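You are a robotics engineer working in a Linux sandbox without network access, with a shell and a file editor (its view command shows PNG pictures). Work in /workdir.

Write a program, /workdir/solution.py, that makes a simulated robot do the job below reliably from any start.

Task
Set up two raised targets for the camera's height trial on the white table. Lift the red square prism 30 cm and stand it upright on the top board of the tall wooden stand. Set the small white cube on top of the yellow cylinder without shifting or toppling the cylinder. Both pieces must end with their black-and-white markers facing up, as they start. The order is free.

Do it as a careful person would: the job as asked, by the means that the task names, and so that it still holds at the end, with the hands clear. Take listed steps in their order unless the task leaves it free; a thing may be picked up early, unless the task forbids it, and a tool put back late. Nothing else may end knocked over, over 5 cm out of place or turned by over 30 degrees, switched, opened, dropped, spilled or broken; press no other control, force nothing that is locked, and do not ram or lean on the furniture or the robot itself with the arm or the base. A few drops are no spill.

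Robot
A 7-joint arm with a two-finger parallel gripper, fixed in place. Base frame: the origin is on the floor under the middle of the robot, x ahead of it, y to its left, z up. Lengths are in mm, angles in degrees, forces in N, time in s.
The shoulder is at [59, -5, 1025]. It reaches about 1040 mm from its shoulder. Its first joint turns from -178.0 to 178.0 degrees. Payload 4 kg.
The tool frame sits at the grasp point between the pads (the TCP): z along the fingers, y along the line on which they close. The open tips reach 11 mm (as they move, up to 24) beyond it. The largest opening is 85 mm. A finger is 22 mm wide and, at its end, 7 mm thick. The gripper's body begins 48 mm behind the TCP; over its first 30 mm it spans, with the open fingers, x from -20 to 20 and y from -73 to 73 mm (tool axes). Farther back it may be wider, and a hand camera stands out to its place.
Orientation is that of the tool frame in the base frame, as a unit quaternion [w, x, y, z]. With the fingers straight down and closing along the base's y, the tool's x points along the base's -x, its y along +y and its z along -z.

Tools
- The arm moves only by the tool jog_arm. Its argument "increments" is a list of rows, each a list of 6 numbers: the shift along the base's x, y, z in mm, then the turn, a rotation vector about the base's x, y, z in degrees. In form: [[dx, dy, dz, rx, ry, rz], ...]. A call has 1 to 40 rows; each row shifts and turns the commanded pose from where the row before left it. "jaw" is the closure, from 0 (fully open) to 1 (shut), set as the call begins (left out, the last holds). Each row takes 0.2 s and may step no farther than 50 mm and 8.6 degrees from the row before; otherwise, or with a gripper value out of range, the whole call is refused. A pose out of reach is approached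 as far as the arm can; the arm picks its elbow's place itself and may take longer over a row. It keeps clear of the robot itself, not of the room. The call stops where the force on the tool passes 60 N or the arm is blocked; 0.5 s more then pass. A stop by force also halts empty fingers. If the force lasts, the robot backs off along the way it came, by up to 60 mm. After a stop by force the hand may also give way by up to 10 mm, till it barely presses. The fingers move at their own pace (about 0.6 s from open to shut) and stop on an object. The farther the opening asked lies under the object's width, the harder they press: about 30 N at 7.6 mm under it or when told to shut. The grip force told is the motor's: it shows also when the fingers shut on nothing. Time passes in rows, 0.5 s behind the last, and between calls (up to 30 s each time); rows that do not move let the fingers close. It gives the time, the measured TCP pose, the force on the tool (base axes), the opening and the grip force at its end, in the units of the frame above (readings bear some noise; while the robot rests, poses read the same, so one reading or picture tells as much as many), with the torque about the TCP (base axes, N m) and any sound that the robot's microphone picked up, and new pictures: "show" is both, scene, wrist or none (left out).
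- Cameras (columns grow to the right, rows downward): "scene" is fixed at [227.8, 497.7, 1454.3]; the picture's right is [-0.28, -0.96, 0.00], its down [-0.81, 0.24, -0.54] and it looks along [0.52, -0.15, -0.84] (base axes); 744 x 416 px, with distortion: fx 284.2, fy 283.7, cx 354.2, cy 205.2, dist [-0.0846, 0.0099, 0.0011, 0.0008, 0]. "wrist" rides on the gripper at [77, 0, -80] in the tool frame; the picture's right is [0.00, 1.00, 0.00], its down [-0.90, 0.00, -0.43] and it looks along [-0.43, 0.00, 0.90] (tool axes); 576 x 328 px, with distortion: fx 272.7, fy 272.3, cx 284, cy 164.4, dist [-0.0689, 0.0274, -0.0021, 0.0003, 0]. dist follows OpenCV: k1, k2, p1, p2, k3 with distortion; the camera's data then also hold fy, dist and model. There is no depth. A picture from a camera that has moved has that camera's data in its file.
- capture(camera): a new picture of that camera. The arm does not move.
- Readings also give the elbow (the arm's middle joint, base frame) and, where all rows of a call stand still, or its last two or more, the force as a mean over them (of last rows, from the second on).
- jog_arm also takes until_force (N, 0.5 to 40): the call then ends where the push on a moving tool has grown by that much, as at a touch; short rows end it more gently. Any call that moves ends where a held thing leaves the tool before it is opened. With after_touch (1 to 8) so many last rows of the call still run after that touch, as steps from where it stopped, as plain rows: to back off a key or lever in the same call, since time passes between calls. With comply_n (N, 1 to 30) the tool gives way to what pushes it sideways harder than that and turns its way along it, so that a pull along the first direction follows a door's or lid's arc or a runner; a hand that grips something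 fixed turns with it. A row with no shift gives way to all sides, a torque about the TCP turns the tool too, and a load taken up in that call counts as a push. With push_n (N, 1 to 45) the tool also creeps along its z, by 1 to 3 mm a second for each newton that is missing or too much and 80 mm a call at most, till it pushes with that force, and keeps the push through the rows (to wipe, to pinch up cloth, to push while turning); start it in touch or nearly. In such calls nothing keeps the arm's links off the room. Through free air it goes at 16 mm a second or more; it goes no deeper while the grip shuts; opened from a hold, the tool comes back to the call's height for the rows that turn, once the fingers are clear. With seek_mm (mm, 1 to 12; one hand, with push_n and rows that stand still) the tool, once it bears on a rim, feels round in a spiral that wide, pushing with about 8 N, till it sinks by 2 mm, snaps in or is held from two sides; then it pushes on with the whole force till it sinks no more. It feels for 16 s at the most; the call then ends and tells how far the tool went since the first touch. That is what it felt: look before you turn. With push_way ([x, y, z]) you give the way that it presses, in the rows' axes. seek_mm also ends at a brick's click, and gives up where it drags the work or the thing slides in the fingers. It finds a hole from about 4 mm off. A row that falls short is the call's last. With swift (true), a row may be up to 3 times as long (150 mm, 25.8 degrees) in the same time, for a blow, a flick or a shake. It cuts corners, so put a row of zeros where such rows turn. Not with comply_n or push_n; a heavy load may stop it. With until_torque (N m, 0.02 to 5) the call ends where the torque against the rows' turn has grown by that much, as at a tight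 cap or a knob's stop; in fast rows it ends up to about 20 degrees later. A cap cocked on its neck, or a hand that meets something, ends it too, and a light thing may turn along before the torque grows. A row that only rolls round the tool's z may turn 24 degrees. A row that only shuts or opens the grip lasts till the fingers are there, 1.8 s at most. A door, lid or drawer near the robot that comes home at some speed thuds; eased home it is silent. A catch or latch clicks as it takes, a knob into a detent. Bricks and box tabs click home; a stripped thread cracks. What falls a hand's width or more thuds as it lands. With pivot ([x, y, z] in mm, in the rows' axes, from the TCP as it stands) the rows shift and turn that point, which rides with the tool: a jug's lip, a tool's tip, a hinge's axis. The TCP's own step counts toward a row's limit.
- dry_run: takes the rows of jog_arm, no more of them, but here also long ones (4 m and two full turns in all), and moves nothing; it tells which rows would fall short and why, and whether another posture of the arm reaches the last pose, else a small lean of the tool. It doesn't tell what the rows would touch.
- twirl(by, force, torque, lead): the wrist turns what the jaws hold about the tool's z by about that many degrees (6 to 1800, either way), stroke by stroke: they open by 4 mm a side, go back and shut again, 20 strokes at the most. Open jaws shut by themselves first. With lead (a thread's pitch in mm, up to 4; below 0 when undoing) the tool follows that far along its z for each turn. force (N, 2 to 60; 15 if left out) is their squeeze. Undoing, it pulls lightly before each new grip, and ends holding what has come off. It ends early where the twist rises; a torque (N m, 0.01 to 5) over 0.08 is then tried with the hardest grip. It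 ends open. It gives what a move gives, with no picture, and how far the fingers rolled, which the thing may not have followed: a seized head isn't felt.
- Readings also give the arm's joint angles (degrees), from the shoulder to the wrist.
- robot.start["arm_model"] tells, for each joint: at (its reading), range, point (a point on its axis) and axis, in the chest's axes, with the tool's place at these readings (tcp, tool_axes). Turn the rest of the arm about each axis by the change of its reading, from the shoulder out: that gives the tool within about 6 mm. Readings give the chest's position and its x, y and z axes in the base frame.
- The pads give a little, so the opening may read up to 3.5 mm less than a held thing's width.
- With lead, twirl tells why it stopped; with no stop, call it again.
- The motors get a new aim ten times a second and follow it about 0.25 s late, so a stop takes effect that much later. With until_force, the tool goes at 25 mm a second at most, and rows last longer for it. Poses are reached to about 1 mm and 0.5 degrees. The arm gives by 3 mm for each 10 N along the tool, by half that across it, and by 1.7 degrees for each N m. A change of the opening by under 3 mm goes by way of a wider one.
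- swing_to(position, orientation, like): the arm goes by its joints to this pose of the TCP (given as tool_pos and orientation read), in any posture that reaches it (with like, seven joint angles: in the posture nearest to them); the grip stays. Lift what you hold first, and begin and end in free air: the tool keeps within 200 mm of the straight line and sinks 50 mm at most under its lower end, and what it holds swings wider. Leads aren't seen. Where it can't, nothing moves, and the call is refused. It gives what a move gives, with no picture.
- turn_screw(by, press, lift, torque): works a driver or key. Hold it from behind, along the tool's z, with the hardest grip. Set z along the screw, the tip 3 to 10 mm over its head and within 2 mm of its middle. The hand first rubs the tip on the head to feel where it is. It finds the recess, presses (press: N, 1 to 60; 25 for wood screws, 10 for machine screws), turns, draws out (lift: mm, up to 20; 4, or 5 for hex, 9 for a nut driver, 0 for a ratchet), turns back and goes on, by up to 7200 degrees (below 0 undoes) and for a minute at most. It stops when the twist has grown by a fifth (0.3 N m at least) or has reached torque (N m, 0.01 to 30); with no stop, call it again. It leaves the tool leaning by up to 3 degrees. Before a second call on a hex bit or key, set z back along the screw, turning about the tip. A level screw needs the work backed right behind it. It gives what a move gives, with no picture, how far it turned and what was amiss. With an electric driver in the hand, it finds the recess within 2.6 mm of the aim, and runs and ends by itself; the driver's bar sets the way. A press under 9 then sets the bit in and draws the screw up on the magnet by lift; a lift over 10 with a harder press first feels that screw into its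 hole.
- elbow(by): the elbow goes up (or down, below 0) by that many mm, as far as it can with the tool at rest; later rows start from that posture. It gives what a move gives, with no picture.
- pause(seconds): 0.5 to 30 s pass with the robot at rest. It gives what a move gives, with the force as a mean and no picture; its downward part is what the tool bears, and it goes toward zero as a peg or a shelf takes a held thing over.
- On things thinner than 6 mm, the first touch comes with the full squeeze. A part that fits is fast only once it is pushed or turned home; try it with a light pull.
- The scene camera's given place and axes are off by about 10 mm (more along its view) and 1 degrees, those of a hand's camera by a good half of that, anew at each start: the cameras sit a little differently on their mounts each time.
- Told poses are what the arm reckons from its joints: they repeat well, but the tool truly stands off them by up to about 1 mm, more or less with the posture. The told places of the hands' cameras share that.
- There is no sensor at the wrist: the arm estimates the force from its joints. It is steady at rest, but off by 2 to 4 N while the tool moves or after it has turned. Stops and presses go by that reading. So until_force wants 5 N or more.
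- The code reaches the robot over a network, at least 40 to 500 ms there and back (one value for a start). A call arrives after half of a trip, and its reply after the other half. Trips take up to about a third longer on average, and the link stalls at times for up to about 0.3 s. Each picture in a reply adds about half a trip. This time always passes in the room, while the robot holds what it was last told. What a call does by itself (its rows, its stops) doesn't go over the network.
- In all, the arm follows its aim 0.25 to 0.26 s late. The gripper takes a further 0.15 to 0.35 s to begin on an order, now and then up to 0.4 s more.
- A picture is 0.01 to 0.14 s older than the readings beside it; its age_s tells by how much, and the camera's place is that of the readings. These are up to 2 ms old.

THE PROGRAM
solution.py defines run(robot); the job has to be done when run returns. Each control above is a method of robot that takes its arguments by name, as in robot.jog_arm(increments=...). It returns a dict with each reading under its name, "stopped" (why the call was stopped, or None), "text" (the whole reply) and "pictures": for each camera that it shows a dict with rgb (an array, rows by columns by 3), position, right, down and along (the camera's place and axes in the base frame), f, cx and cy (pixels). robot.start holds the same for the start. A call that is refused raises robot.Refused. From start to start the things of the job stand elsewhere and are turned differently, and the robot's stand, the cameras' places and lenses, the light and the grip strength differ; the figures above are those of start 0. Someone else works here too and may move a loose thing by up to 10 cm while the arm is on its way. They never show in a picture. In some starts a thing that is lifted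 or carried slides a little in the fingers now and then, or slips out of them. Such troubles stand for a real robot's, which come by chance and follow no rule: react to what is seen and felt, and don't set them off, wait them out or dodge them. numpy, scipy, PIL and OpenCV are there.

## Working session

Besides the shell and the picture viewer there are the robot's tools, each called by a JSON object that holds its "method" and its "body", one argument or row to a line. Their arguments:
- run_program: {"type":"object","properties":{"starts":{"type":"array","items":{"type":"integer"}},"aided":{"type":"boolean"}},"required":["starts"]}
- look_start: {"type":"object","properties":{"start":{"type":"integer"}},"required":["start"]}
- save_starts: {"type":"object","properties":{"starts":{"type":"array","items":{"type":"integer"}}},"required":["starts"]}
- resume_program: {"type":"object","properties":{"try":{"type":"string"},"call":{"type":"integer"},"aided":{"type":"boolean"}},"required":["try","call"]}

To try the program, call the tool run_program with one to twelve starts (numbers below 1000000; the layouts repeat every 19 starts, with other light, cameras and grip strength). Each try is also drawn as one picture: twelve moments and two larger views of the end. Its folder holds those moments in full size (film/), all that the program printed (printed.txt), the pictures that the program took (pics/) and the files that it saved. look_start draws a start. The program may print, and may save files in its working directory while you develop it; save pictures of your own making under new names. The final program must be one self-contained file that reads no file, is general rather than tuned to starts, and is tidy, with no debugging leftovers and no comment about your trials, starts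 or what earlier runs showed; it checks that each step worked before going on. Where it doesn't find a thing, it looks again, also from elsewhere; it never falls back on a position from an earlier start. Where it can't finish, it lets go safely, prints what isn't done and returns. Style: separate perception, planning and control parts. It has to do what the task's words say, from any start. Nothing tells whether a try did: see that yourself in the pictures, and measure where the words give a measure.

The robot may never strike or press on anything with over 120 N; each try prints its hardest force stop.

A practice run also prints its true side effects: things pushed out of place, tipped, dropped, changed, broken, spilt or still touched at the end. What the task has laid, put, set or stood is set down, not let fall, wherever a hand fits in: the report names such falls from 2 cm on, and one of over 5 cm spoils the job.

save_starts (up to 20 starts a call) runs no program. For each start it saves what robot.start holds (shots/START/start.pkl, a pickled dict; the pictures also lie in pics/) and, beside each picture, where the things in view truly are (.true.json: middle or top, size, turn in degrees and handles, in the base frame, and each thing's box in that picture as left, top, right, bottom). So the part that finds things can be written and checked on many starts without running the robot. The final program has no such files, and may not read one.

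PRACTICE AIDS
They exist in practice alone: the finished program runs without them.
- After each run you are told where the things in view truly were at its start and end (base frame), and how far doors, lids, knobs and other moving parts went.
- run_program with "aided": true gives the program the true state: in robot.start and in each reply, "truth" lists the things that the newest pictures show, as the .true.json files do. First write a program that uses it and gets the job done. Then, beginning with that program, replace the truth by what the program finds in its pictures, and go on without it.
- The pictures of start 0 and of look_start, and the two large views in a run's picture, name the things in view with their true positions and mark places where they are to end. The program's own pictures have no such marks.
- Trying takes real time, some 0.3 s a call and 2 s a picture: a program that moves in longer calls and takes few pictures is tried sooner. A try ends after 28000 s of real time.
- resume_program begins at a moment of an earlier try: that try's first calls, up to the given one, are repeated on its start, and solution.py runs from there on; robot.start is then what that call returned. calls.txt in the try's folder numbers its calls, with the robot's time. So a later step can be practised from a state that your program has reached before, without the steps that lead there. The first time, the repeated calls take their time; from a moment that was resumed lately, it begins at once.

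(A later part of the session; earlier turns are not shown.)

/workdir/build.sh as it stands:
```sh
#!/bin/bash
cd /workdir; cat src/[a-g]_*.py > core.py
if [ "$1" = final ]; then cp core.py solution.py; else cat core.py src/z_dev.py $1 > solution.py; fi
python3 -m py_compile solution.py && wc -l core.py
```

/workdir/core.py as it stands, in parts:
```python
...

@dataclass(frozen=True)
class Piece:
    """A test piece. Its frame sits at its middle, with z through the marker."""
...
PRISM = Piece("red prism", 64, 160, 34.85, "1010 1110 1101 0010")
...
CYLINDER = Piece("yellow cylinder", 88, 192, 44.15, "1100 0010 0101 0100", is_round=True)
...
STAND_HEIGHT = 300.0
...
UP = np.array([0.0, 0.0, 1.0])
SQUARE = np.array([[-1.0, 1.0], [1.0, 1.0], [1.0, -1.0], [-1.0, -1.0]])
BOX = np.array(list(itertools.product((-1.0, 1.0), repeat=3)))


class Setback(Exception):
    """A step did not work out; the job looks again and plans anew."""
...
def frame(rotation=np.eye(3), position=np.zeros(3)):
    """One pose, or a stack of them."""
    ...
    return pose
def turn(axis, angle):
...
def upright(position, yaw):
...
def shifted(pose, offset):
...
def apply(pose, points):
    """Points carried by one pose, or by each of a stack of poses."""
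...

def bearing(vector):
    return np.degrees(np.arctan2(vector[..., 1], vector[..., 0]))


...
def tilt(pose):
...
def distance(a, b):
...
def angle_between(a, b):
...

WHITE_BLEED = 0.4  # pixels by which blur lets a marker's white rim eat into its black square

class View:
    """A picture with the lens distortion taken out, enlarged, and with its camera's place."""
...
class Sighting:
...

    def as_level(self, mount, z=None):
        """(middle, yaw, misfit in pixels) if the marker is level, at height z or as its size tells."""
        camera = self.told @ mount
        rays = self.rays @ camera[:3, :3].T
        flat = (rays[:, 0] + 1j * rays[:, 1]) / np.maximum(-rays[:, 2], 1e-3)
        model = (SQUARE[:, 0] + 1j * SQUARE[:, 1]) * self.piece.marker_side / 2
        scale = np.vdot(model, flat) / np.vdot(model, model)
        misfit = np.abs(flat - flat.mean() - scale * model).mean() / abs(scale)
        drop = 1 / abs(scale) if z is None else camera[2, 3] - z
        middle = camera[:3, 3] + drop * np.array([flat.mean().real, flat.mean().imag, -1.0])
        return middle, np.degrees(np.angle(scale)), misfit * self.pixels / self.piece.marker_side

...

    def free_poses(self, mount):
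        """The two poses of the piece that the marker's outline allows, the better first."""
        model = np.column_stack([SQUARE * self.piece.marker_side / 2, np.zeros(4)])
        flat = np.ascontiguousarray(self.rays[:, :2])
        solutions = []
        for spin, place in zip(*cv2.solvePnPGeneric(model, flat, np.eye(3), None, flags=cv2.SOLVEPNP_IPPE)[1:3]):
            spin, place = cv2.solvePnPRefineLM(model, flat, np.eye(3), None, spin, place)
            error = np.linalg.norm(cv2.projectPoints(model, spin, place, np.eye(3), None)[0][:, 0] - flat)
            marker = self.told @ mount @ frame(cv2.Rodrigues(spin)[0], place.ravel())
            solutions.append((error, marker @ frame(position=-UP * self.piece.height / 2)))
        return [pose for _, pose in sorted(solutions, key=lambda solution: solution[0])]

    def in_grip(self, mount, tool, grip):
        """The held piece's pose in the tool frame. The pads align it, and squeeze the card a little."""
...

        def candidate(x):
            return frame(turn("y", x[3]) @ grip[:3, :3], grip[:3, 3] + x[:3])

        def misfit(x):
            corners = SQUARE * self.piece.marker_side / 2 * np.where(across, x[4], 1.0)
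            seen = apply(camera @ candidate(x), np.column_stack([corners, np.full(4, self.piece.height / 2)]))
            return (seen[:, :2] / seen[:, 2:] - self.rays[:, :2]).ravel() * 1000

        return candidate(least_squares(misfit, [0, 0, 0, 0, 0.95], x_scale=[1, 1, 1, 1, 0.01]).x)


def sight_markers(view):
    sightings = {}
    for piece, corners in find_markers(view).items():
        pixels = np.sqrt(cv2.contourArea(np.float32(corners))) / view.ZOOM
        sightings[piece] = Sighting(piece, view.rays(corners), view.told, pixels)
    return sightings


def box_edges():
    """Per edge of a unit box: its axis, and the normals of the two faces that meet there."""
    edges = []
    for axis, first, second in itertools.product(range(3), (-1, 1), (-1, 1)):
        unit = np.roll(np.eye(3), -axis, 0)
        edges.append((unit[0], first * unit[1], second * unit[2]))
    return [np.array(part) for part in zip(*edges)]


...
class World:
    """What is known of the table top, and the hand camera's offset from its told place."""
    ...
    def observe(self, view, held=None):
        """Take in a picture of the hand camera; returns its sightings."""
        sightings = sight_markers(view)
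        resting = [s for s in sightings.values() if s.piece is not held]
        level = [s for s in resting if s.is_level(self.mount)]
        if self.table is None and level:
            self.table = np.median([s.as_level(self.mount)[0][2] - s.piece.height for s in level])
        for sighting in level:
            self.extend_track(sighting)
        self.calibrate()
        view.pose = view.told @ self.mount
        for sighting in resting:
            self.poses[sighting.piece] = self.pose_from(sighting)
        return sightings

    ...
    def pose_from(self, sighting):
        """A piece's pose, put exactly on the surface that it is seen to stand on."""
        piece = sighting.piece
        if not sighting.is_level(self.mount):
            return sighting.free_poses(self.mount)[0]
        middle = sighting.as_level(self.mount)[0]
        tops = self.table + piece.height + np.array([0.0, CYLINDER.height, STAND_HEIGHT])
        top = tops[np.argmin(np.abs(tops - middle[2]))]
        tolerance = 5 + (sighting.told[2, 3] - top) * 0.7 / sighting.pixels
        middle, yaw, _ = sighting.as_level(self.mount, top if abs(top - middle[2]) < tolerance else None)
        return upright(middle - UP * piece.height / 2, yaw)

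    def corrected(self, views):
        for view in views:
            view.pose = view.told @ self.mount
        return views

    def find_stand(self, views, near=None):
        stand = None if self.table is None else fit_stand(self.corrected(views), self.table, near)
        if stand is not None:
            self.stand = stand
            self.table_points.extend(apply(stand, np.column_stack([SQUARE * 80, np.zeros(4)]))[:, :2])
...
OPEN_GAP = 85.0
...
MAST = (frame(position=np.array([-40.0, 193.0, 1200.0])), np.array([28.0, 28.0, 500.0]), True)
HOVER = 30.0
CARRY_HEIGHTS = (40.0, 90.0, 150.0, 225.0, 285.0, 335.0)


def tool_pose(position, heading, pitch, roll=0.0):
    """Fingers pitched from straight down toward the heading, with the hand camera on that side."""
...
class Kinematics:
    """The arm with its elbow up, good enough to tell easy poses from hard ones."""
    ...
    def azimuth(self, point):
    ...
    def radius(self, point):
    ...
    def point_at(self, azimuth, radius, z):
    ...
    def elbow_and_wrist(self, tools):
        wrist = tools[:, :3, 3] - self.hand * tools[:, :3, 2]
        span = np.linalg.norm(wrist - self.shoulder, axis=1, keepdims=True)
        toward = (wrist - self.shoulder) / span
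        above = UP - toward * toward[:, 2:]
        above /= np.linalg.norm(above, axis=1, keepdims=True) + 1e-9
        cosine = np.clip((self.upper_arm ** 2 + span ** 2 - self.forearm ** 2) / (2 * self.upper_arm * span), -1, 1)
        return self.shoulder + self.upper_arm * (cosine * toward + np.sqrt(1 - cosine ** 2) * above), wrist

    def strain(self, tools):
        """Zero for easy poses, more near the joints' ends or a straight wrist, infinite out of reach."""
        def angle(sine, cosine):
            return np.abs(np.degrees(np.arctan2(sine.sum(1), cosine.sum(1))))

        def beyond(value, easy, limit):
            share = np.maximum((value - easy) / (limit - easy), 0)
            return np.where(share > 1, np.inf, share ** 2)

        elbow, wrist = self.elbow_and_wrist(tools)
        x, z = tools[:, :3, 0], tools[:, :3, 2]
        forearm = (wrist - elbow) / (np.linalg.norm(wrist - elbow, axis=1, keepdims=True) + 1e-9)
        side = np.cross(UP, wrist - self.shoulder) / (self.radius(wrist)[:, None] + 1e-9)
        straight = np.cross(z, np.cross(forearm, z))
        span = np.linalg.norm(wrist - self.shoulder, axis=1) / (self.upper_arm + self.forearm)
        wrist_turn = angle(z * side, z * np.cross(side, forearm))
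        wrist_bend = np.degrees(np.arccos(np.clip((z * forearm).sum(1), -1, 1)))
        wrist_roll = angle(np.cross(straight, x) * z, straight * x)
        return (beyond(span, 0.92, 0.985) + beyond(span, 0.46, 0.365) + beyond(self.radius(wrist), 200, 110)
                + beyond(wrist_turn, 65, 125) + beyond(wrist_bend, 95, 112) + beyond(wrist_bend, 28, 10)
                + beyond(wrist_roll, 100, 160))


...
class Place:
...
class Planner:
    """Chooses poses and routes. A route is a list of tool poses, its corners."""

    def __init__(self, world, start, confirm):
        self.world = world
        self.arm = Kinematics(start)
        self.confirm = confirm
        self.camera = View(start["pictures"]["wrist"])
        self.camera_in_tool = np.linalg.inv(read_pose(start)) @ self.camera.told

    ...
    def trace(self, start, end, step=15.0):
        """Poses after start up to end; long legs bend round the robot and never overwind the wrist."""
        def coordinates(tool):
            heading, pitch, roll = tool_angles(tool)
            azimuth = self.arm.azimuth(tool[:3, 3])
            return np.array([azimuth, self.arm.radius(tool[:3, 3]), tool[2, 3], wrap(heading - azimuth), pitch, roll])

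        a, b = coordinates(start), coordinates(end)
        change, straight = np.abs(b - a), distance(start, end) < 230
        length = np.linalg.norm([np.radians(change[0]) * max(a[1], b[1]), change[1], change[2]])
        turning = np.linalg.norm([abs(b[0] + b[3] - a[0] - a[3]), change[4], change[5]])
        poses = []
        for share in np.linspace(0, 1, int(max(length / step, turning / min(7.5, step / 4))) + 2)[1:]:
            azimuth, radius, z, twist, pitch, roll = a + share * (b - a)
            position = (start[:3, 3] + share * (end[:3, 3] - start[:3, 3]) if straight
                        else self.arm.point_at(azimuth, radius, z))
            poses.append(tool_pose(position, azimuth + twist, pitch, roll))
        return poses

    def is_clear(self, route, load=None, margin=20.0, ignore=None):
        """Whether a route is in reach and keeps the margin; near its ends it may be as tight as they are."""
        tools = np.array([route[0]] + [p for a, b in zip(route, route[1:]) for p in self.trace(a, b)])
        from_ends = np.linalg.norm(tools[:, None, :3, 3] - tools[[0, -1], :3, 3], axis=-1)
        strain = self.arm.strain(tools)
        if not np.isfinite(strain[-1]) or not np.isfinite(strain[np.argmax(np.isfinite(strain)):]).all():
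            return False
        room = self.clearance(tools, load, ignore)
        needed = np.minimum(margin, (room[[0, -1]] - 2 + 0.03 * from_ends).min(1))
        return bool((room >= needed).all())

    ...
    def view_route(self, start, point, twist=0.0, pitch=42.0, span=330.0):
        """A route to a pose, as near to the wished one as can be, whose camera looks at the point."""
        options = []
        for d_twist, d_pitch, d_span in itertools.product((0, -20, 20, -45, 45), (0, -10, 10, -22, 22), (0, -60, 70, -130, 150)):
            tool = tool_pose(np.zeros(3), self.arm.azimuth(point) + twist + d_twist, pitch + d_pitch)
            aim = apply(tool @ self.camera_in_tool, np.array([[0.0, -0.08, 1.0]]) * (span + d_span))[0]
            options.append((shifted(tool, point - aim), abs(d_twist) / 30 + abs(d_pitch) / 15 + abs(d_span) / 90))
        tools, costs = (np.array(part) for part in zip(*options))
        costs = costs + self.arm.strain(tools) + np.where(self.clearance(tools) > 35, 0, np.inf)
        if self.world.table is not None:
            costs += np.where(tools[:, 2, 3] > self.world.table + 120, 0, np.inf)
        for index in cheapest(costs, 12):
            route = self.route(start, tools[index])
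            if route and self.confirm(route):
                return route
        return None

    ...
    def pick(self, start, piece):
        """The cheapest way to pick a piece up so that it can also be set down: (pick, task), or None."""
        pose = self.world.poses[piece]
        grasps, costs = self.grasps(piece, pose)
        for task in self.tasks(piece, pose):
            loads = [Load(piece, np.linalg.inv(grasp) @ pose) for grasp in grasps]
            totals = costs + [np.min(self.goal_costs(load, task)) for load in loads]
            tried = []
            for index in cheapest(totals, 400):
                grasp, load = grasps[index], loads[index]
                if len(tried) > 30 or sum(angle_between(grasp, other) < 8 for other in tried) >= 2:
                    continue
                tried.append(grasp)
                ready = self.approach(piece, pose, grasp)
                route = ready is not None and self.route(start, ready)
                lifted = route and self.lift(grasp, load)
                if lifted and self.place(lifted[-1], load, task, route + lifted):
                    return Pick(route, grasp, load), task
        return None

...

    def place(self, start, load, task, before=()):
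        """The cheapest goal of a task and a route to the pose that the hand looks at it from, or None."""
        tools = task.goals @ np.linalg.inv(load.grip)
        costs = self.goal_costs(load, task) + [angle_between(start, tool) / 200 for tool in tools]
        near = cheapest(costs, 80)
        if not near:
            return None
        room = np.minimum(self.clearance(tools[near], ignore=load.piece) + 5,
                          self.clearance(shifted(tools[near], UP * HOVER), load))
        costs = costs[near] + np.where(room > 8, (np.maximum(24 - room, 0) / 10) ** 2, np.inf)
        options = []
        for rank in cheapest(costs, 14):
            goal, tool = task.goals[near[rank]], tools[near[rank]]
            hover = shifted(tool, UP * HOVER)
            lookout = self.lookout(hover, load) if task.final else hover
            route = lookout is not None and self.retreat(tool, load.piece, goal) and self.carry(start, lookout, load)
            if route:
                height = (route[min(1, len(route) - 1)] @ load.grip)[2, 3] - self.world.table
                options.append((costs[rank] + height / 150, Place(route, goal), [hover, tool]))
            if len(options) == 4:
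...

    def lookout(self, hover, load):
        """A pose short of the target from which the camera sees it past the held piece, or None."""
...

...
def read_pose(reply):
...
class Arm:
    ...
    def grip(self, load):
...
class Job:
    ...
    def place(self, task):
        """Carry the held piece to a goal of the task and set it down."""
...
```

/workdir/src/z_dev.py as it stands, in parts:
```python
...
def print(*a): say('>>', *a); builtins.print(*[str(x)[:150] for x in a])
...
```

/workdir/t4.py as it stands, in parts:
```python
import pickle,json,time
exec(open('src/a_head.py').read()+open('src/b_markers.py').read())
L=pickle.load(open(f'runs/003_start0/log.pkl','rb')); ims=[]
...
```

{"method": "run_program", "body": {
  "starts": [2,10,14,18],
  "aided": true
}}

```text
start 2: the program ran to its end; ended at 15 s after 4 calls; force stops 0; side effects: none; picture: runs/006_start2/film.png
truly, at the start (base frame, mm): red square prism middle [156.0, 379.0, 880.0], turned -173.0 degrees; top of the tall wooden stand top [540.0, 309.0, 1100.0], turned -45.0 degrees; white marker cube middle [40.0, 597.0, 830.0], turned 3.0 degrees; yellow cylinder middle [331.0, 615.0, 896.0], turned -130.0 degrees; upper clamp knob middle [696.0, -146.0, 1109.0], turned to 0.0 degrees (shut 0.0, open 180.0); tall wooden stand middle [540.0, 309.0, 950.0], turned -45.0 degrees
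truly, at the end (base frame, mm): red square prism middle [156.0, 379.0, 880.0], turned -173.0 degrees; top of the tall wooden stand top [540.0, 309.0, 1100.0], turned -45.0 degrees; white marker cube middle [40.0, 597.0, 830.0], turned 3.0 degrees; yellow cylinder middle [331.0, 615.0, 896.0], turned -130.0 degrees; upper clamp knob middle [696.0, -146.0, 1109.0], turned to 0.0 degrees (shut 0.0, open 180.0)
truly, parts that move: upper clamp knob turns from 0 (shut) to 180 (open) degrees: 0 at the start, 0 to 0 on the way, 0 at the end
start 0.0 [  72.   34.  119.   93.  -30.  103. -136.] [ 150.  225. 1369.] [373.4, 13.7, 1129.1] None
elbow 2.9 [ 119.    3.  124.   93.   -3.   89. -175.] [  59.   33. 1445.] [373.5, 13.7, 1129.1] None
t of reach, approached as far as the arm can: row 1|chest position: [0.0, 0.0, 1024.7]|chest axes: [[1.0, 0.0, 0.0], [0.0, 1.0, 0.0], [0.0, 0.0, 1.0]]
elbow 4.0 [ 119.    3.  124.   93.   -3.   89. -175.] [  59.   33. 1445.] [373.4, 13.7, 1129.1] None
t of reach, approached as far as the arm can: row 1|chest position: [0.0, 0.0, 1024.7]|chest axes: [[1.0, 0.0, 0.0], [0.0, 1.0, 0.0], [0.0, 0.0, 1.0]]
up 5.4 [  95.    3.  101.   75.   -4.  106. -175.] [  70.   32. 1444.] [373.1, 13.3, 1219.3] None
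swing 15.2 [ 5. -5.  5. 77.  0. 88. -0.] [  25.   -8. 1444.] [429.4, 0.4, 1249.8] None
 77.0, 0.3, 88.0, -0.3]|elbow: [24.9, -7.8, 1443.9]|chest position: [0.0, 0.0, 1024.7]|chest axes: [[1.0, 0.0, 0.0], [0.0, 1.0, 0.0], [0.0, 0.0, 1.0]]
cpu 2

start 10: the program ran to its end; ended at 15 s after 4 calls; force stops 0; side effects: none; picture: runs/006_start10/film.png
truly, at the start (base frame, mm): red square prism middle [290.0, 366.0, 880.0], turned -78.0 degrees; top of the tall wooden stand top [533.0, 457.0, 1100.0], turned -45.0 degrees; white marker cube middle [180.0, 431.0, 830.0], turned -169.0 degrees; yellow cylinder middle [392.0, 735.0, 896.0], turned 101.0 degrees; upper clamp knob middle [731.0, -40.0, 1109.0], turned to 0.0 degrees (shut 0.0, open 180.0); black tripod middle [755.0, -167.0, 693.0], turned -45.0 degrees
truly, at the end (base frame, mm): red square prism middle [290.0, 366.0, 880.0], turned -78.0 degrees; top of the tall wooden stand top [533.0, 457.0, 1100.0], turned -45.0 degrees; white marker cube middle [180.0, 431.0, 830.0], turned -169.0 degrees; yellow cylinder middle [392.0, 735.0, 896.0], turned 101.0 degrees; upper clamp knob middle [731.0, -40.0, 1109.0], turned to 0.0 degrees (shut 0.0, open 180.0)
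truly, parts that move: upper clamp knob turns from 0 (shut) to 180 (open) degrees: 0 at the start, 0 to 0 on the way, 0 at the end
start 0.0 [-45.  41. -74.  91.  40.  79. 146.] [ 244. -198. 1347.] [498.4, -23.0, 983.4] None
elbow 2.6 [-21.  23. -25.  92.  10.  67. 173.] [ 211.  -63. 1413.] [498.5, -22.8, 983.4] None
of reach, approached as far as the arm can: row 1|chest position: [-0.2, -0.1, 1024.8]|chest axes: [[1.0, 0.0, 0.0], [0.0, 1.0, 0.0], [0.0, 0.0, 1.0]]
elbow 3.9 [-21.  23. -25.  92.  10.  67. 173.] [ 211.  -64. 1413.] [498.5, -22.8, 983.3] None
of reach, approached as far as the arm can: row 1|chest position: [-0.2, -0.1, 1024.8]|chest axes: [[1.0, 0.0, 0.0], [0.0, 1.0, 0.0], [0.0, 0.0, 1.0]]
up 5.4 [-21.  20. -26.  80.   9.  83. 175.] [ 188.  -56. 1422.] [498.6, -23.2, 1073.9] None
swing 15.2 [-2. -5. -2. 77. -0. 88.  1.] [  25.   -4. 1444.] [429.8, -0.0, 1249.5] None
6.8, -0.2, 87.9, 0.6]|elbow: [24.9, -3.9, 1444.1]|chest position: [-0.2, -0.1, 1024.8]|chest axes: [[1.0, 0.0, 0.0], [0.0, 1.0, 0.0], [0.0, 0.0, 1.0]]
cpu 1

start 14: the program ran to its end; ended at 14 s after 4 calls; force stops 0; side effects: none; picture: runs/006_start14/film.png
truly, at the start (base frame, mm): red square prism middle [367.0, -101.0, 880.0], turned 21.0 degrees; top of the tall wooden stand top [348.0, -461.0, 1100.0], turned -135.0 degrees; white marker cube middle [701.0, 76.0, 830.0], turned -89.0 degrees; yellow cylinder middle [656.0, -313.0, 896.0], turned 120.0 degrees
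truly, at the end (base frame, mm): red square prism middle [367.0, -101.0, 880.0], turned 21.0 degrees; top of the tall wooden stand top [348.0, -461.0, 1100.0], turned -135.0 degrees; white marker cube middle [701.0, 76.0, 830.0], turned -89.0 degrees; yellow cylinder middle [656.0, -313.0, 896.0], turned 120.0 degrees
start 0.0 [-111.  -35.  -65.   90.  -33.  104. -138.] [ 140.  236. 1364.] [370.9, 36.0, 1129.0] None
elbow 2.2 [ -99.   -8.  -92.   90.   -8.   90. -173.] [  58.   66. 1441.] [370.9, 35.9, 1129.1] None
t of reach, approached as far as the arm can: row 1|chest position: [0.1, 0.1, 1025.0]|chest axes: [[1.0, 0.0, 0.0], [0.0, 1.0, 0.0], [0.0, 0.0, 1.0]]
elbow 3.1 [ -99.   -8.  -92.   90.   -8.   90. -173.] [  58.   67. 1440.] [370.9, 36.0, 1129.1] None
t of reach, approached as far as the arm can: row 1|chest position: [0.1, 0.1, 1025.0]|chest axes: [[1.0, 0.0, 0.0], [0.0, 1.0, 0.0], [0.0, 0.0, 1.0]]
up 4.4 [-107.  -15.  -86.   72.  -15.  108. -164.] [  81.  111. 1430.] [371.0, 36.2, 1218.8] None
swing 13.5 [-6. -5. -5. 77. -0. 88.  1.] [  24.   -2. 1444.] [430.2, -0.3, 1249.6] None
 77.0, -0.5, 87.6, 0.7]|elbow: [24.0, -1.8, 1444.0]|chest position: [0.1, 0.1, 1025.0]|chest axes: [[1.0, 0.0, 0.0], [0.0, 1.0, 0.0], [0.0, 0.0, 1.0]]
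cpu 1

start 18: the program ran to its end; ended at 14 s after 4 calls; force stops 0; side effects: none; picture: runs/006_start18/film.png
truly, at the start (base frame, mm): red square prism middle [211.0, 424.0, 880.0], turned 72.0 degrees; top of the tall wooden stand top [611.0, 356.0, 1100.0], turned -45.0 degrees; white marker cube middle [275.0, 500.0, 830.0], turned 20.0 degrees; yellow cylinder middle [404.0, 607.0, 896.0], turned -68.0 degrees; upper clamp knob middle [767.0, -146.0, 1109.0], turned to 0.0 degrees (shut 0.0, open 180.0)
truly, at the end (base frame, mm): red square prism middle [211.0, 424.0, 880.0], turned 72.0 degrees; top of the tall wooden stand top [611.0, 356.0, 1100.0], turned -45.0 degrees; white marker cube middle [275.0, 500.0, 830.0], turned 20.0 degrees; yellow cylinder middle [404.0, 607.0, 896.0], turned -68.0 degrees; upper clamp knob middle [767.0, -146.0, 1109.0], turned to 0.0 degrees (shut 0.0, open 180.0)
truly, parts that move: upper clamp knob turns from 0 (shut) to 180 (open) degrees: 0 at the start, 0 to 0 on the way, 0 at the end
start 0.0 [104. -35.  66.  93.  32. 101. 144.] [ 127. -224. 1375.] [371.4, -36.9, 1129.2] None
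elbow 2.2 [ 81. -10.  76.  93.  10.  90. 175.] [  59.  -71. 1440.] [371.6, -36.8, 1129.2] None
 of reach, approached as far as the arm can: row 1|chest position: [-0.0, 0.0, 1024.8]|chest axes: [[1.0, 0.0, 0.0], [0.0, 1.0, 0.0], [0.0, 0.0, 1.0]]
elbow 3.3 [ 81. -10.  76.  93.  10.  90. 175.] [  59.  -71. 1440.] [371.5, -36.7, 1129.2] None
 of reach, approached as far as the arm can: row 1|chest position: [-0.0, 0.0, 1024.8]|chest axes: [[1.0, 0.0, 0.0], [0.0, 1.0, 0.0], [0.0, 0.0, 1.0]]
up 4.8 [ 97. -18.  77.  75.  18. 108. 165.] [  84. -120. 1428.] [371.0, -37.1, 1219.1] None
swing 14.1 [ 5. -5.  4. 77.  1. 88. -0.] [  26.   -8. 1444.] [430.3, -0.3, 1250.2] None
76.8, 0.6, 88.1, -0.3]|elbow: [25.9, -8.0, 1443.9]|chest position: [-0.0, 0.0, 1024.8]|chest axes: [[1.0, 0.0, 0.0], [0.0, 1.0, 0.0], [0.0, 0.0, 1.0]]
cpu 1
```

```bash
cd /workdir && cp -r src src_v1 && python3 - <<'E'
import re
def sub(path, old, new, cnt=1):
    s=open(path).read(); assert s.count(old)>=1, (path, old[:60]); open(path,'w').write(s.replace(old,new,cnt))
def between(path, a, b, new):
    s=open(path).read(); i=s.index(a); j=s.index(b,i); open(path,'w').write(s[:i]+new+s[j:])
sub('src/a_head.py','BOX = np.array(list(itertools.product((-1.0, 1.0), repeat=3)))\n','')
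between('src/b_markers.py','    def as_level(self','    def free_poses','''    def as_level(self, mount, z=None, dent=0.0):
        """(middle, yaw, misfit in pixels) if the marker is level, at height z or as its size tells.

        With a dent, one side of the marker may be short by that share.
        """
        camera = self.told @ mount
        rays = self.rays @ camera[:3, :3].T
        flat = (rays[:, 0] + 1j * rays[:, 1]) / np.maximum(-rays[:, 2], 1e-3)
        model = (SQUARE[:, 0] + 1j * SQUARE[:, 1]) * self.piece.marker_side / 2
        scale = np.vdot(model, flat) / np.vdot(model, model)
        oblong = np.clip((np.vdot(model.conj(), flat) / np.vdot(model, flat)).real, -dent / 2, dent / 2)
        misfit = np.abs(flat - flat.mean() - scale * (model + oblong * model.conj())).mean() / abs(scale)
        drop = 1 / (abs(scale) * (1 + abs(oblong))) if z is None else camera[2, 3] - z
        middle = camera[:3, 3] + drop * np.array([flat.mean().real, flat.mean().imag, -1.0])
        return middle, np.degrees(np.angle(scale)), misfit * self.pixels / self.piece.marker_side

    def is_level(self, mount, dent=0.0):
        return self.as_level(mount, dent=dent)[2] < 0.5 + 0.012 * self.pixels

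''')
between('src/b_markers.py','        def candidate(x):','def sight_markers','''        def candidate(x):
            return frame(turn("y", x[3]) @ grip[:3, :3], x[:3]) @ frame(position=-UP * self.piece.height / 2)

        def misfit(x):
            corners = SQUARE * self.piece.marker_side / 2 * np.where(across, x[4], 1.0)
            seen = apply(camera @ candidate(x), np.column_stack([corners, np.full(4, self.piece.height / 2)]))
            return np.append((seen[:, :2] / seen[:, 2:] - self.rays[:, :2]) * 1000, (x[4] - 0.985) * 60)

        free = np.linalg.inv(tool) @ self.free_poses(mount)[0]
        marker = free[:3, 3] + free[:3, 2] * self.piece.height / 2
        fits = [least_squares(misfit, [*marker, angle, 0.985], x_scale=[1, 1, 1, 1, 0.01]) for angle in (0, -40, 40)]
        return candidate(min(fits, key=lambda fit: fit.cost).x)


''')
sub('src/b_markers.py','WHITE_BLEED = 0.4','DENT = 0.1  # share by which a knock may leave a card piece narrower\nWHITE_BLEED = 0.4')
between('src/d_world.py','        if not sighting.is_level(self.mount):\n            return sighting.free','    def corrected','''        tops = self.table + piece.height + np.array([0.0, CYLINDER.height, STAND_HEIGHT])
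        for dent in (0.0, DENT):
            z = sighting.as_level(self.mount, dent=dent)[0][2]
            top = tops[np.argmin(np.abs(tops - z))]
            tolerance = 5 + (sighting.told[2, 3] - top) * 0.7 / sighting.pixels
            if sighting.is_level(self.mount, dent) and abs(top - z) < tolerance:
                break
        else:
            if not sighting.is_level(self.mount):
                return sighting.free_poses(self.mount)[0]
            top = None
        middle, yaw, _ = sighting.as_level(self.mount, top)
        return upright(middle - UP * piece.height / 2, yaw)

''')
sub('src/d_world.py','''        for sighting in resting:
''','''        for sighting in resting if self.table is not None else ():
''')
between('src/e_plan.py','    def strain(self, tools):','@dataclass\nclass Load','''    def postures(self, tools):
        """The seven joint angles for each tool pose."""
        def angle(start, end, axis):
            return np.degrees(np.arctan2((np.cross(start, end) * axis).sum(1), (start * end).sum(1)))

        elbow, wrist = self.elbow_and_wrist(tools)
        x, z = tools[:, :3, 0], tools[:, :3, 2]
        upper_arm, forearm = unit(elbow - self.shoulder), unit(wrist - elbow)
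        side, hinge = unit(np.cross(UP, wrist - self.shoulder)), unit(np.cross(forearm, z))
        return np.column_stack([self.azimuth(wrist), angle(UP, upper_arm, side), np.zeros(len(tools)),
                                angle(upper_arm, forearm, side), angle(side, hinge, -forearm),
                                angle(forearm, z, hinge), angle(np.cross(z, hinge), x, -z)])

    def strain(self, tools):
        """Zero for easy poses, more near the joints' ends or a straight wrist, infinite out of reach."""
        def beyond(value, easy, limit):
            share = np.maximum((value - easy) / (limit - easy), 0)
            return np.where(share > 1, np.inf, share ** 2)

        wrist = self.elbow_and_wrist(tools)[1]
        span = np.linalg.norm(wrist - self.shoulder, axis=1) / (self.upper_arm + self.forearm)
        wrist_turn, wrist_bend, wrist_roll = np.abs(self.postures(tools)[:, 4:]).T
        return (beyond(span, 0.92, 0.985) + beyond(span, 0.46, 0.365) + beyond(self.radius(wrist), 200, 110)
                + beyond(wrist_turn, 65, 125) + beyond(wrist_bend, 95, 112) + beyond(wrist_bend, 28, 10)
                + beyond(wrist_roll, 100, 160))


''')
sub('src/a_head.py','def bearing(vector):','''def unit(vectors):
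    return vectors / (np.linalg.norm(vectors, axis=-1, keepdims=True) + 1e-9)


def bearing(vector):''')
sub('src/c_outline.py','''        unit = np.roll(np.eye(3), -axis, 0)
        edges.append((unit[0], first * unit[1], second * unit[2]))''','''        axes = np.roll(np.eye(3), -axis, 0)
        edges.append((axes[0], first * axes[1], second * axes[2]))''')
sub('src/e_plan.py','''        above = UP - toward * toward[:, 2:]
        above /= np.linalg.norm(above, axis=1, keepdims=True) + 1e-9
''','''        above = unit(UP - toward * toward[:, 2:])
''')
E
./build.sh; cat > t8.py <<'E'
import pickle, numpy as np
from core import *
np.set_printoptions(suppress=True,precision=1,linewidth=200)
def fk(m,q):
    T=np.eye(4)
    for p,a,q0,qi in zip(m['point'],m['axis'],m['at'],q):
        p=np.array(p);a=np.array(a)/np.linalg.norm(a)
        R=Rotation.from_rotvec(a*(qi-q0),degrees=True).as_matrix(); T=T@frame(R,p-R@p)
    return shifted(T@frame(np.array(m['tool_axes']).T,np.array(m['tcp'])),UP*1024.8)
if __name__=='__main__':
  L=pickle.load(open('runs/004_start0/log.pkl','rb')); m=L[0][2]['arm_model']; k=Kinematics(L[0][2])
  for n in (4,16,19,34,47,50,62,68):
    T=read_pose(L[n][2]); q=k.postures(T[None])[0]; F=fk(m,q); print(n,q,(F[:3,3]-T[:3,3]),round(angle_between(F,T),1))
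  # in_grip on the slid prism
  mount=frame(position=np.array([-3.5,-6.3,1.7]))
  tool=read_pose(L[65][2]); 
  for yaw in (-42,138):
    pose=frame(turn('z',yaw)@turn('y',90),np.array([473,159,832.])); grip=np.linalg.inv(tool)@pose
    s=sight_markers(View(L[72][2]['pictures']['wrist']))[PRISM]; t=read_pose(L[71][2])
    g=s.in_grip(mount,t,grip); print((t@g)[:3,3],tilt(t@g),tilt(t@grip),tilt(s.free_poses(mount)[0]))
  w=World(); w.table=802.1; w.mount=mount
  for n in (77,80,86,89,92):
    s=sight_markers(View(L[n][2]['pictures']['wrist']))[PRISM]; p=w.pose_from(s); print(n,p[:3,3],tilt(p),s.as_level(mount)[2],s.as_level(mount,dent=.1)[::2])
E
python3 t8.py
```

```text
1550 core.py
4 [ 32.7 -11.6   0.   95.1  17.   49.  -22. ] [-1.   1.1 -0.3] 0.0
16 [ 57.3 -15.    0.  127.1  -0.8  26.    0.5] [-1.4  0.6 -0.1] 0.0
19 [ 27.1  29.3   0.   91.7 -47.1  73.5 117.8] [-0.7  1.   0.2] 0.0
34 [ -0.3  23.7   0.  115.3 -64.4  38.  112.7] [-0.1  1.2  0.2] 0.0
47 [ -5.9  27.3   0.   88.3 -48.8  68.9 105.5] [-0.1  1.2  0.2] 0.0
50 [  64.4   27.2    0.    88.8   49.1   68.6 -106.1] [-1.4  0.3 -0.3] 0.0
62 [  16.6   16.1    0.   119.    -9.7   29.9 -140.9] [-0.6  1.3  0. ] 0.0
68 [  87.5   61.6    0.    70.5   57.7   99.6 -139.7] [-1.3 -0.3 -0.2] 0.0
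[318.3 355.6 938.2] 92.76106691218894 90.56213699857679 3.670524407890782
[415.9 491.3 929.1] 93.2229828700326 89.43786300142321 3.670524407890782
77 [436.  387.9 882.1] 0.0 0.9785082276121844 (array([437.1, 387.7, 960.7]), np.float64(0.1351830008747519))
80 [436.4 387.5 882.1] 8.537736462515939e-07 1.2233445650085484 (array([436.4, 387.5, 962.1]), np.float64(0.11524136268402929))
86 [436.4 387.7 882.1] 8.537736462515939e-07 1.1916430932864022 (array([436.5, 387.7, 961.9]), np.float64(0.07492817470166094))
89 [436.6 387.7 882.1] 0.0 1.2360650148713879 (array([436.8, 387.6, 961.8]), np.float64(0.1725871937607453))
92 [435.  387.6 882.1] 0.0 0.7637762677531662 (array([435.1, 387.7, 961.8]), np.float64(0.030003120916156513))
```

```bash
cd /workdir && sed -i 's/for yaw in (-42,138)/for yaw in (48,-132)/' t8.py && python3 t8.py | sed -n 9,10p
```

```text
[ 348.9  446.3 1071.9] 135.32895349075724 177.672406732641 3.670524407890782
[ 2951.4 -1456.6 -2305.1] 83.5829629115995 2.327593267359137 3.670524407890782
```

```bash
cd /workdir && cat > ed.py <<'E'
def sub(path, old, new, cnt=1):
    path='src/'+path; s=open(path).read(); assert s.count(old)>=1, (path, old[:60]); open(path,'w').write(s.replace(old,new,cnt))
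def between(path, a, b, new):
    path='src/'+path; s=open(path).read(); i=s.index(a); j=len(s) if b is None else s.index(b,i); open(path,'w').write(s[:i]+new+s[j:])
E
python3 - <<'E'
from ed import *
between('b_markers.py','    def in_grip(self','def sight_markers','''    def in_grip(self, mount, tool):
        """The held piece's pose in the tool frame. The pads align it, and squeeze the card a little."""
        camera = np.linalg.inv(self.told @ mount) @ tool
        free = np.linalg.inv(tool) @ self.free_poses(mount)[0]
        across = np.arange(2) == np.argmax(np.abs(free[1, :2]))
        side = free[:3, :2] @ across
        aligned = Rotation.align_vectors([[0, np.sign(side[1]), 0]], [side])[0].as_matrix() @ free[:3, :3]

        def marker(x):
            return frame(turn("y", x[3]) @ aligned, x[:3])

        def misfit(x):
            corners = SQUARE * self.piece.marker_side / 2 * np.where(across, x[4], 1.0)
            seen = apply(camera @ marker(x), np.column_stack([corners, np.zeros(4)]))
            return np.append((seen[:, :2] / seen[:, 2:] - self.rays[:, :2]) * 1000, (x[4] - 0.985) * 60)

        guess = [*(free[:3, 3] + free[:3, 2] * self.piece.height / 2), 0, 0.985]
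        best = least_squares(misfit, guess, x_scale=[1, 1, 1, 1, 0.01]).x
        return marker(best) @ frame(position=-UP * self.piece.height / 2)


''')
E
./build.sh; sed -i 's/s.in_grip(mount,t,grip)/s.in_grip(mount,t)/' t8.py;  python3 t8.py | sed -n 9,10p
```

```text
1552 core.py
[345.  440.  882.2] 0.2855369303214838 177.672406732641 3.670524407890782
[345.  440.  882.2] 0.2855369303214838 2.327593267359137 3.670524407890782
```

```bash
cd /workdir && grep -n "set_down" runs/004_start1/printed.txt | cut -c1-250; python3 - <<'E'
import pickle
L=pickle.load(open('runs/004_start1/log.pkl','rb'))
for n,(name,k,r) in enumerate(L):
    if name=='capture' and n>20: print(r.keys()); break
for n,(name,k,r) in enumerate(L):
    if k.get('until_force')==6: print(n,r['text'][:420].replace('\n','|')); break
E
```

```text
19:24 41.9 place/set_down [395.4, 551.0, 972.1] [14. 30.  0.] [ 45.  47. -52.  74.  67.  73. -90.] 59.6 [-0.1, 0.2, -0.9]  
21:26 43.5 place/set_down [394.1, 550.9, 957.3] [14. 30.  0.] [ 45.  48. -50.  76.  68.  72. -92.] 59.6 [-0.2, 0.4, 1.5]  
23:27 48.2 place/set_down [395.0, 550.8, 942.7] [14. 30. -0.] [ 45.  49. -51.  77.  70.  71. -94.] 59.6 [1.8, -1.0, -0.6] stopped in row 21: the force on the tool changed by as much as was asked; the commanded pose now lies on the row's line, as far 
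26:29 49.8 place/set_down [395.0, 550.7, 942.6] [14. 30. -0.] [ 45.  49. -51.  77.  70.  71. -94.] 85.2 [2.0, -1.2, -1.3]  
27:30 51.8 place/set_down [360.2, 542.1, 1018.0] [14. 30. -0.] [ 46.  43. -54.  74.  64.  78. -90.] 85.2 [1.5, -0.4, -2.4]  
41:45 74.0 place/set_down [527.5, 450.1, 1262.8] [20. 40.  0.] [ 30.  32. -58.  48.  60.  84. -48.] 58.0 [-0.7, 0.4, -1.6]  
44:47 76.1 place/set_down [529.2, 449.0, 1241.1] [20. 40.  0.] [ 27.  32. -58.  53.  59.  81. -50.] 58.0 [-1.4, 0.3, -0.4]  
46:48 79.2 place/set_down [528.5, 448.5, 1234.1] [20. 40.  0.] [ 27.  31. -58.  56.  59.  79. -51.] 58.0 [0.7, 0.3, -0.5] stopped in row 13: the force on the tool changed by as much as was asked; the commanded pose now lies on the row's line, as far 
49:50 81.2 place/set_down [529.3, 449.1, 1234.1] [20. 40. -0.] [ 27.  32. -58.  55.  59.  79. -51.] 85.2 [0.5, -0.2, -0.5]  
50:51 83.0 place/set_down [496.3, 436.8, 1308.4] [20. 40. -0.] [ 33.  29. -56.  42.  58.  90. -45.] 85.2 [0.8, 0.9, -2.8]  
65:66 107.7 place/set_down [387.6, 693.9, 1054.9] [80. 40. -0.] [ 33.  61. -83.  59.  71.  61. -15.] 57.2 [0.4, 0.0, -1.9]  
68:68 109.7 place/set_down [386.8, 692.4, 1033.4] [80. 40. -0.] [ 32.  62. -83.  62.  73.  58. -17.] 57.2 [0.3, 0.4, -0.7]  
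70:69 112.6 place/set_down [386.6, 692.5, 1025.6] [80. 40.  0.] [ 32.  62. -82.  63.  73.  57. -18.] 57.2 [-0.9, -0.9, 0.7] stopped in row 12: the force on the tool changed by as much as was asked; the commanded pose now lies on the row's line, as fa
73:71 114.1 place/set_down [386.5, 692.5, 1026.0] [80. 40.  0.] [ 32.  62. -82.  63.  73.  57. -18.] 84.8 [0.0, -0.6, 0.5]  
74:72 116.1 place/set_down [380.3, 658.7, 1100.8] [80. 40.  0.] [ 29.  56. -87.  62.  68.  64. -15.] 84.8 [-0.5, 0.5, -0.4]  
dict_keys(['stopped', 'text', 'taken', 'truth', 'pictures'])
27 clock: 48.2|tool_pos: [395.0, 550.8, 942.7]|orientation: [-0.032, 0.958, 0.12, 0.258]|wrist_force: [1.8, -1.0, -0.6]|ft_torque: [0.16, 0.25, 0.17]|finger_gap: 59.6|grasp_force: 31.3|joint angles: [44.9, 48.9, -50.7, 76.8, 69.8, 70.8, -93.6]|elbow: [287.9, 216.0, 1305.1]|joints allow a turn about the tool's z of: [160.0, -270.0]|chest position: [0.0, -0.2, 1025.0]|chest axes: [[1.0, 0.0, 0.0], [0.0, 1.0, 0.0], [0.0, 0
```

```bash
cd /workdir && cat > src/f_control.py <<'E'
# ======================================================================================
# Control
# ======================================================================================

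FREE_STEP, CARRY_STEP, SLOW_STEP, TOUCH_STEP = 36.0, 24.0, 10.0, 1.25  # per row
GRIP_FORCE = 12.0  # enough for the light pieces; a full squeeze crushes their card
GRIP_STIFFNESS = 4.0  # N for each mm that the opening asked lies under the piece's width
TOUCH_FORCE, GUARD_FORCE = 6.0, 14.0
STILL = [0.0] * 6


class Dropped(Setback):
    """The held piece has left the fingers."""


def read_pose(reply):
    w, x, y, z = reply["orientation"]
    return frame(Rotation.from_quat([x, y, z, w]).as_matrix(), np.array(reply["tool_pos"], float))


def straight_rows(start, end, step):
    """The jog rows of a straight move."""
    shift = end[:3, 3] - start[:3, 3]
    spin = Rotation.from_matrix(end[:3, :3] @ start[:3, :3].T).as_rotvec(degrees=True)
    count = int(max(np.linalg.norm(shift) / step, np.linalg.norm(spin) / min(7.5, step / 2))) + 1
    return [(np.append(shift, spin) / count).tolist()] * count


class Arm:
    """Moves the arm and works the gripper; a stop or a lost load raises a Setback."""

    def __init__(self, robot):
        self.robot = robot
        self.reply = robot.start
        self.load = None

    @property
    def pose(self):
        return read_pose(self.reply)

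    @property
    def posture(self):
        return np.array(self.reply["joint angles"])

    @property
    def force(self):
        return np.array(self.reply["wrist_force"])

    def take(self, reply):
        """Keep a move's readings; returns why it stopped, or None."""
        self.reply = reply
        if self.load and (reply["grasp_force"] < GRIP_FORCE / 5 or "left the tool" in (reply["stopped"] or "")):
            raise Dropped(f"the {self.load.piece.name} left the fingers")
        return reply["stopped"]

    def jog(self, rows, **options):
        """Run rows; returns why they stopped, or None."""
        for first in range(0, len(rows), 40):
            stop = self.take(self.robot.jog_arm(increments=rows[first:first + 40], **options))
            if stop:
                return stop
        return None

    def check_arrival(self, end, stop):
        if stop:
            raise Setback(f"the arm stopped ({stop})")
        if distance(self.pose, end) > 8 or angle_between(self.pose, end) > 4:
            raise Setback("the arm fell short of its aim")

    def slide(self, end, step=None, guarded=False):
        """Go straight to a pose; a guarded move ends at a light push."""
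        rows = straight_rows(self.pose, end, step or (CARRY_STEP if self.load else FREE_STEP))
        self.check_arrival(end, self.jog(rows, **({"until_force": GUARD_FORCE} if guarded else {})))

    def swing(self, end, posture):
        """Go by the joints to a pose, and arrive in this posture."""
        x, y, z, w = Rotation.from_matrix(end[:3, :3]).as_quat().tolist()
        try:
            reply = self.robot.swing_to(position=end[:3, 3].tolist(), orientation=[w, x, y, z], like=posture.tolist())
        except self.robot.Refused:
            return self.slide(end)
        self.check_arrival(end, self.take(reply))
        if np.linalg.norm(self.force) > GUARD_FORCE:
            raise Setback("the hand bears on something")

    def raise_elbow(self):
        try:
            self.take(self.robot.elbow(by=300.0))
        except self.robot.Refused:
            pass

    def unwind(self, height):
        """Rise to a height, then turn the hand till its camera is on the side away from the robot."""
        self.slide(shifted(self.pose, UP * max(height - self.pose[2, 3], 0.0)))
        count = int(abs(self.posture[6]) / 8) + 1
        self.jog([[0, 0, 0, 0, 0, float(-self.posture[6] / count)]] * count, jaw=0.0)

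    def picture(self, camera="wrist"):
        return View(self.robot.capture(camera=camera)["pictures"][camera])

    def grip(self, load):
        """Close on a piece, and correct the opening till the squeeze is light but firm."""
        opening = load.piece.width - 1.0
        for _ in range(4):
            self.jog([STILL] * 5, jaw=1 - opening / OPEN_GAP)
            gap, force = self.reply["finger_gap"], self.reply["grasp_force"]
            if not -5 < gap - load.piece.width < 7:
                break
            if 0.7 < force / GRIP_FORCE < 1.4:
                self.load = load
                return
            opening += (force - GRIP_FORCE) / GRIP_STIFFNESS
        self.release()
        raise Setback(f"the fingers did not close on the {load.piece.name}")

    def release(self):
        self.load = None
        self.jog([STILL], jaw=0.0)
        if self.reply["finger_gap"] < OPEN_GAP - 5:
            self.jog([STILL] * 4, jaw=0.0)

    def lower_to_touch(self, depth):
        """Sink slowly by up to that depth; returns whether the load met something."""
        rows = straight_rows(self.pose, shifted(self.pose, -UP * depth), TOUCH_STEP)
        return self.jog(rows, until_force=TOUCH_FORCE) is not None


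E
python3 - <<'E'
from ed import *
sub('e_plan.py','def __init__(self, world, start, confirm):','def __init__(self, world, start):')
sub('e_plan.py','        self.confirm = confirm\n','')
sub('e_plan.py','if route and self.confirm(route):','if route:')
sub('e_plan.py','if lifted and self.place(lifted[-1], load, task, route + lifted):','if lifted and self.place(lifted[-1], load, task):')
sub('e_plan.py','def place(self, start, load, task, before=()):','def place(self, start, load, task):')
between('e_plan.py','                options.append((costs[rank] + height / 150','    def lookout','''                options.append((costs[rank] + height / 150, Place(route, goal)))
            if len(options) == 4:
                break
        return min(options, key=lambda option: option[0])[1] if options else None

''')
sub('e_plan.py','change, straight = np.abs(b - a), distance(start, end) < 230','change, straight = np.abs(b - a), distance(start, end) < SHORT_LEG')
sub('e_plan.py','HOVER = 30.0\n','HOVER = 30.0\nSHORT_LEG = 230.0\nJOINT_LEVERS = np.radians([650, 650, 0, 550, 280, 380, 120])  # about how far a degree moves the hand\n')
sub('e_plan.py','    def is_clear(self, route','''    def stops(self, start, end):
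        """(pose, posture) pairs along a leg, so close that a move by the joints keeps to the leg."""
        tools = np.array([start, *self.trace(start, end, 10.0)])
        postures = self.arm.postures(tools)

        def split(first, last):
            path = (postures[first:last + 1] - postures[first]) * JOINT_LEVERS
            off = np.linalg.norm(path - np.outer(path @ unit(path[-1]), unit(path[-1])), axis=1)
            middle = (first + last) // 2
            return [last] if off.max() < 9 else split(first, middle) + split(middle, last)

        return [(tools[index], postures[index]) for index in split(0, len(tools) - 1)]

    def is_clear(self, route''')
E
cat > t9.py <<'E'
import pickle, numpy as np, json
from core import *
from t8 import fk
np.set_printoptions(suppress=True,precision=1,linewidth=200)
st=pickle.load(open('shots/0/start.pkl','rb')); m=st['arm_model']; P=Planner(World(),st)
rng=np.random.default_rng(1); out=[]
while len(out)<60:
    def rp():
        az=rng.uniform(0,90); return tool_pose(P.arm.point_at(az,rng.uniform(350,720),rng.uniform(900,1300)),az+rng.uniform(-60,60),rng.uniform(10,50))
    a,b=rp(),rp()
    if not P.is_clear([a,b]): continue
    S=P.stops(a,b); tr=np.array([a,*P.trace(a,b,2.0)]); q=P.arm.postures(a[None])[0]; worst=0
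    pts=np.array([[0,0,0],[0,0,-200],[-90,0,100.],[80,0,-90]]); ref=apply(tr,pts)
    for T,qq in S:
        for s in (.25,.5,.75):
            F=apply(fk(m,q+s*(qq-q)),pts); worst=max(worst,np.linalg.norm(ref-F,axis=2).max(1).min())
        q=qq
    out.append((len(S),worst,distance(a,b)))
print(np.array(out).T)
E
./build.sh; python3 t9.py
```

```text
1579 core.py
[[  4.    4.    4.    2.    1.    4.    4.    3.    4.    2.    2.    2.    4.    7.    8.    4.    2.    4.    2.    4.    4.    4.    6.    8.    2.    9.    2.    4.    7.    2.    3.    5.
    6.    6.    7.    3.    2.    8.    7.    2.    8.    3.    3.    4.    3.    2.    5.    4.    5.    5.    4.    4.    9.    3.    8.    6.    8.    2.   12.    4. ]
 [  1.8   4.    2.5   1.    3.3   2.6   2.7   2.7   2.6   3.9   5.2   1.3   2.1   5.2   3.4   2.1   2.7   2.1   3.9   5.9   2.4   2.8   2.3   2.2   2.9   4.4   1.7   4.    4.2   1.6   2.9   4.8
    2.2  38.2   2.6   2.1   1.4   2.8   3.6   4.8   2.    3.6   1.9   2.5   5.    2.4   2.7   3.2   2.9   2.2   2.2   3.6   4.3   3.7   2.7   3.1   2.7   2.9   4.8   1.6]
 [148.9 266.6 239.3 188.2  77.2 132.2 583.9 196.  374.1 155.8 383.3 390.1 571.1 187.3 260.  216.2 464.8 315.3 258.9 556.2 540.3 110.9 186.5 502.8 384.8 565.4 490.8 434.3 571.9 331.1 276.8 189.7
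  368.8 247.5 185.8 669.2 142.6 327.6 373.  283.8 327.5 169.9 581.7 255.7 255.5 179.6 382.  277.  250.4 214.1 557.  302.2 362.8 469.1 474.5 273.6 353.9 314.6 583.9 541.8]]
```

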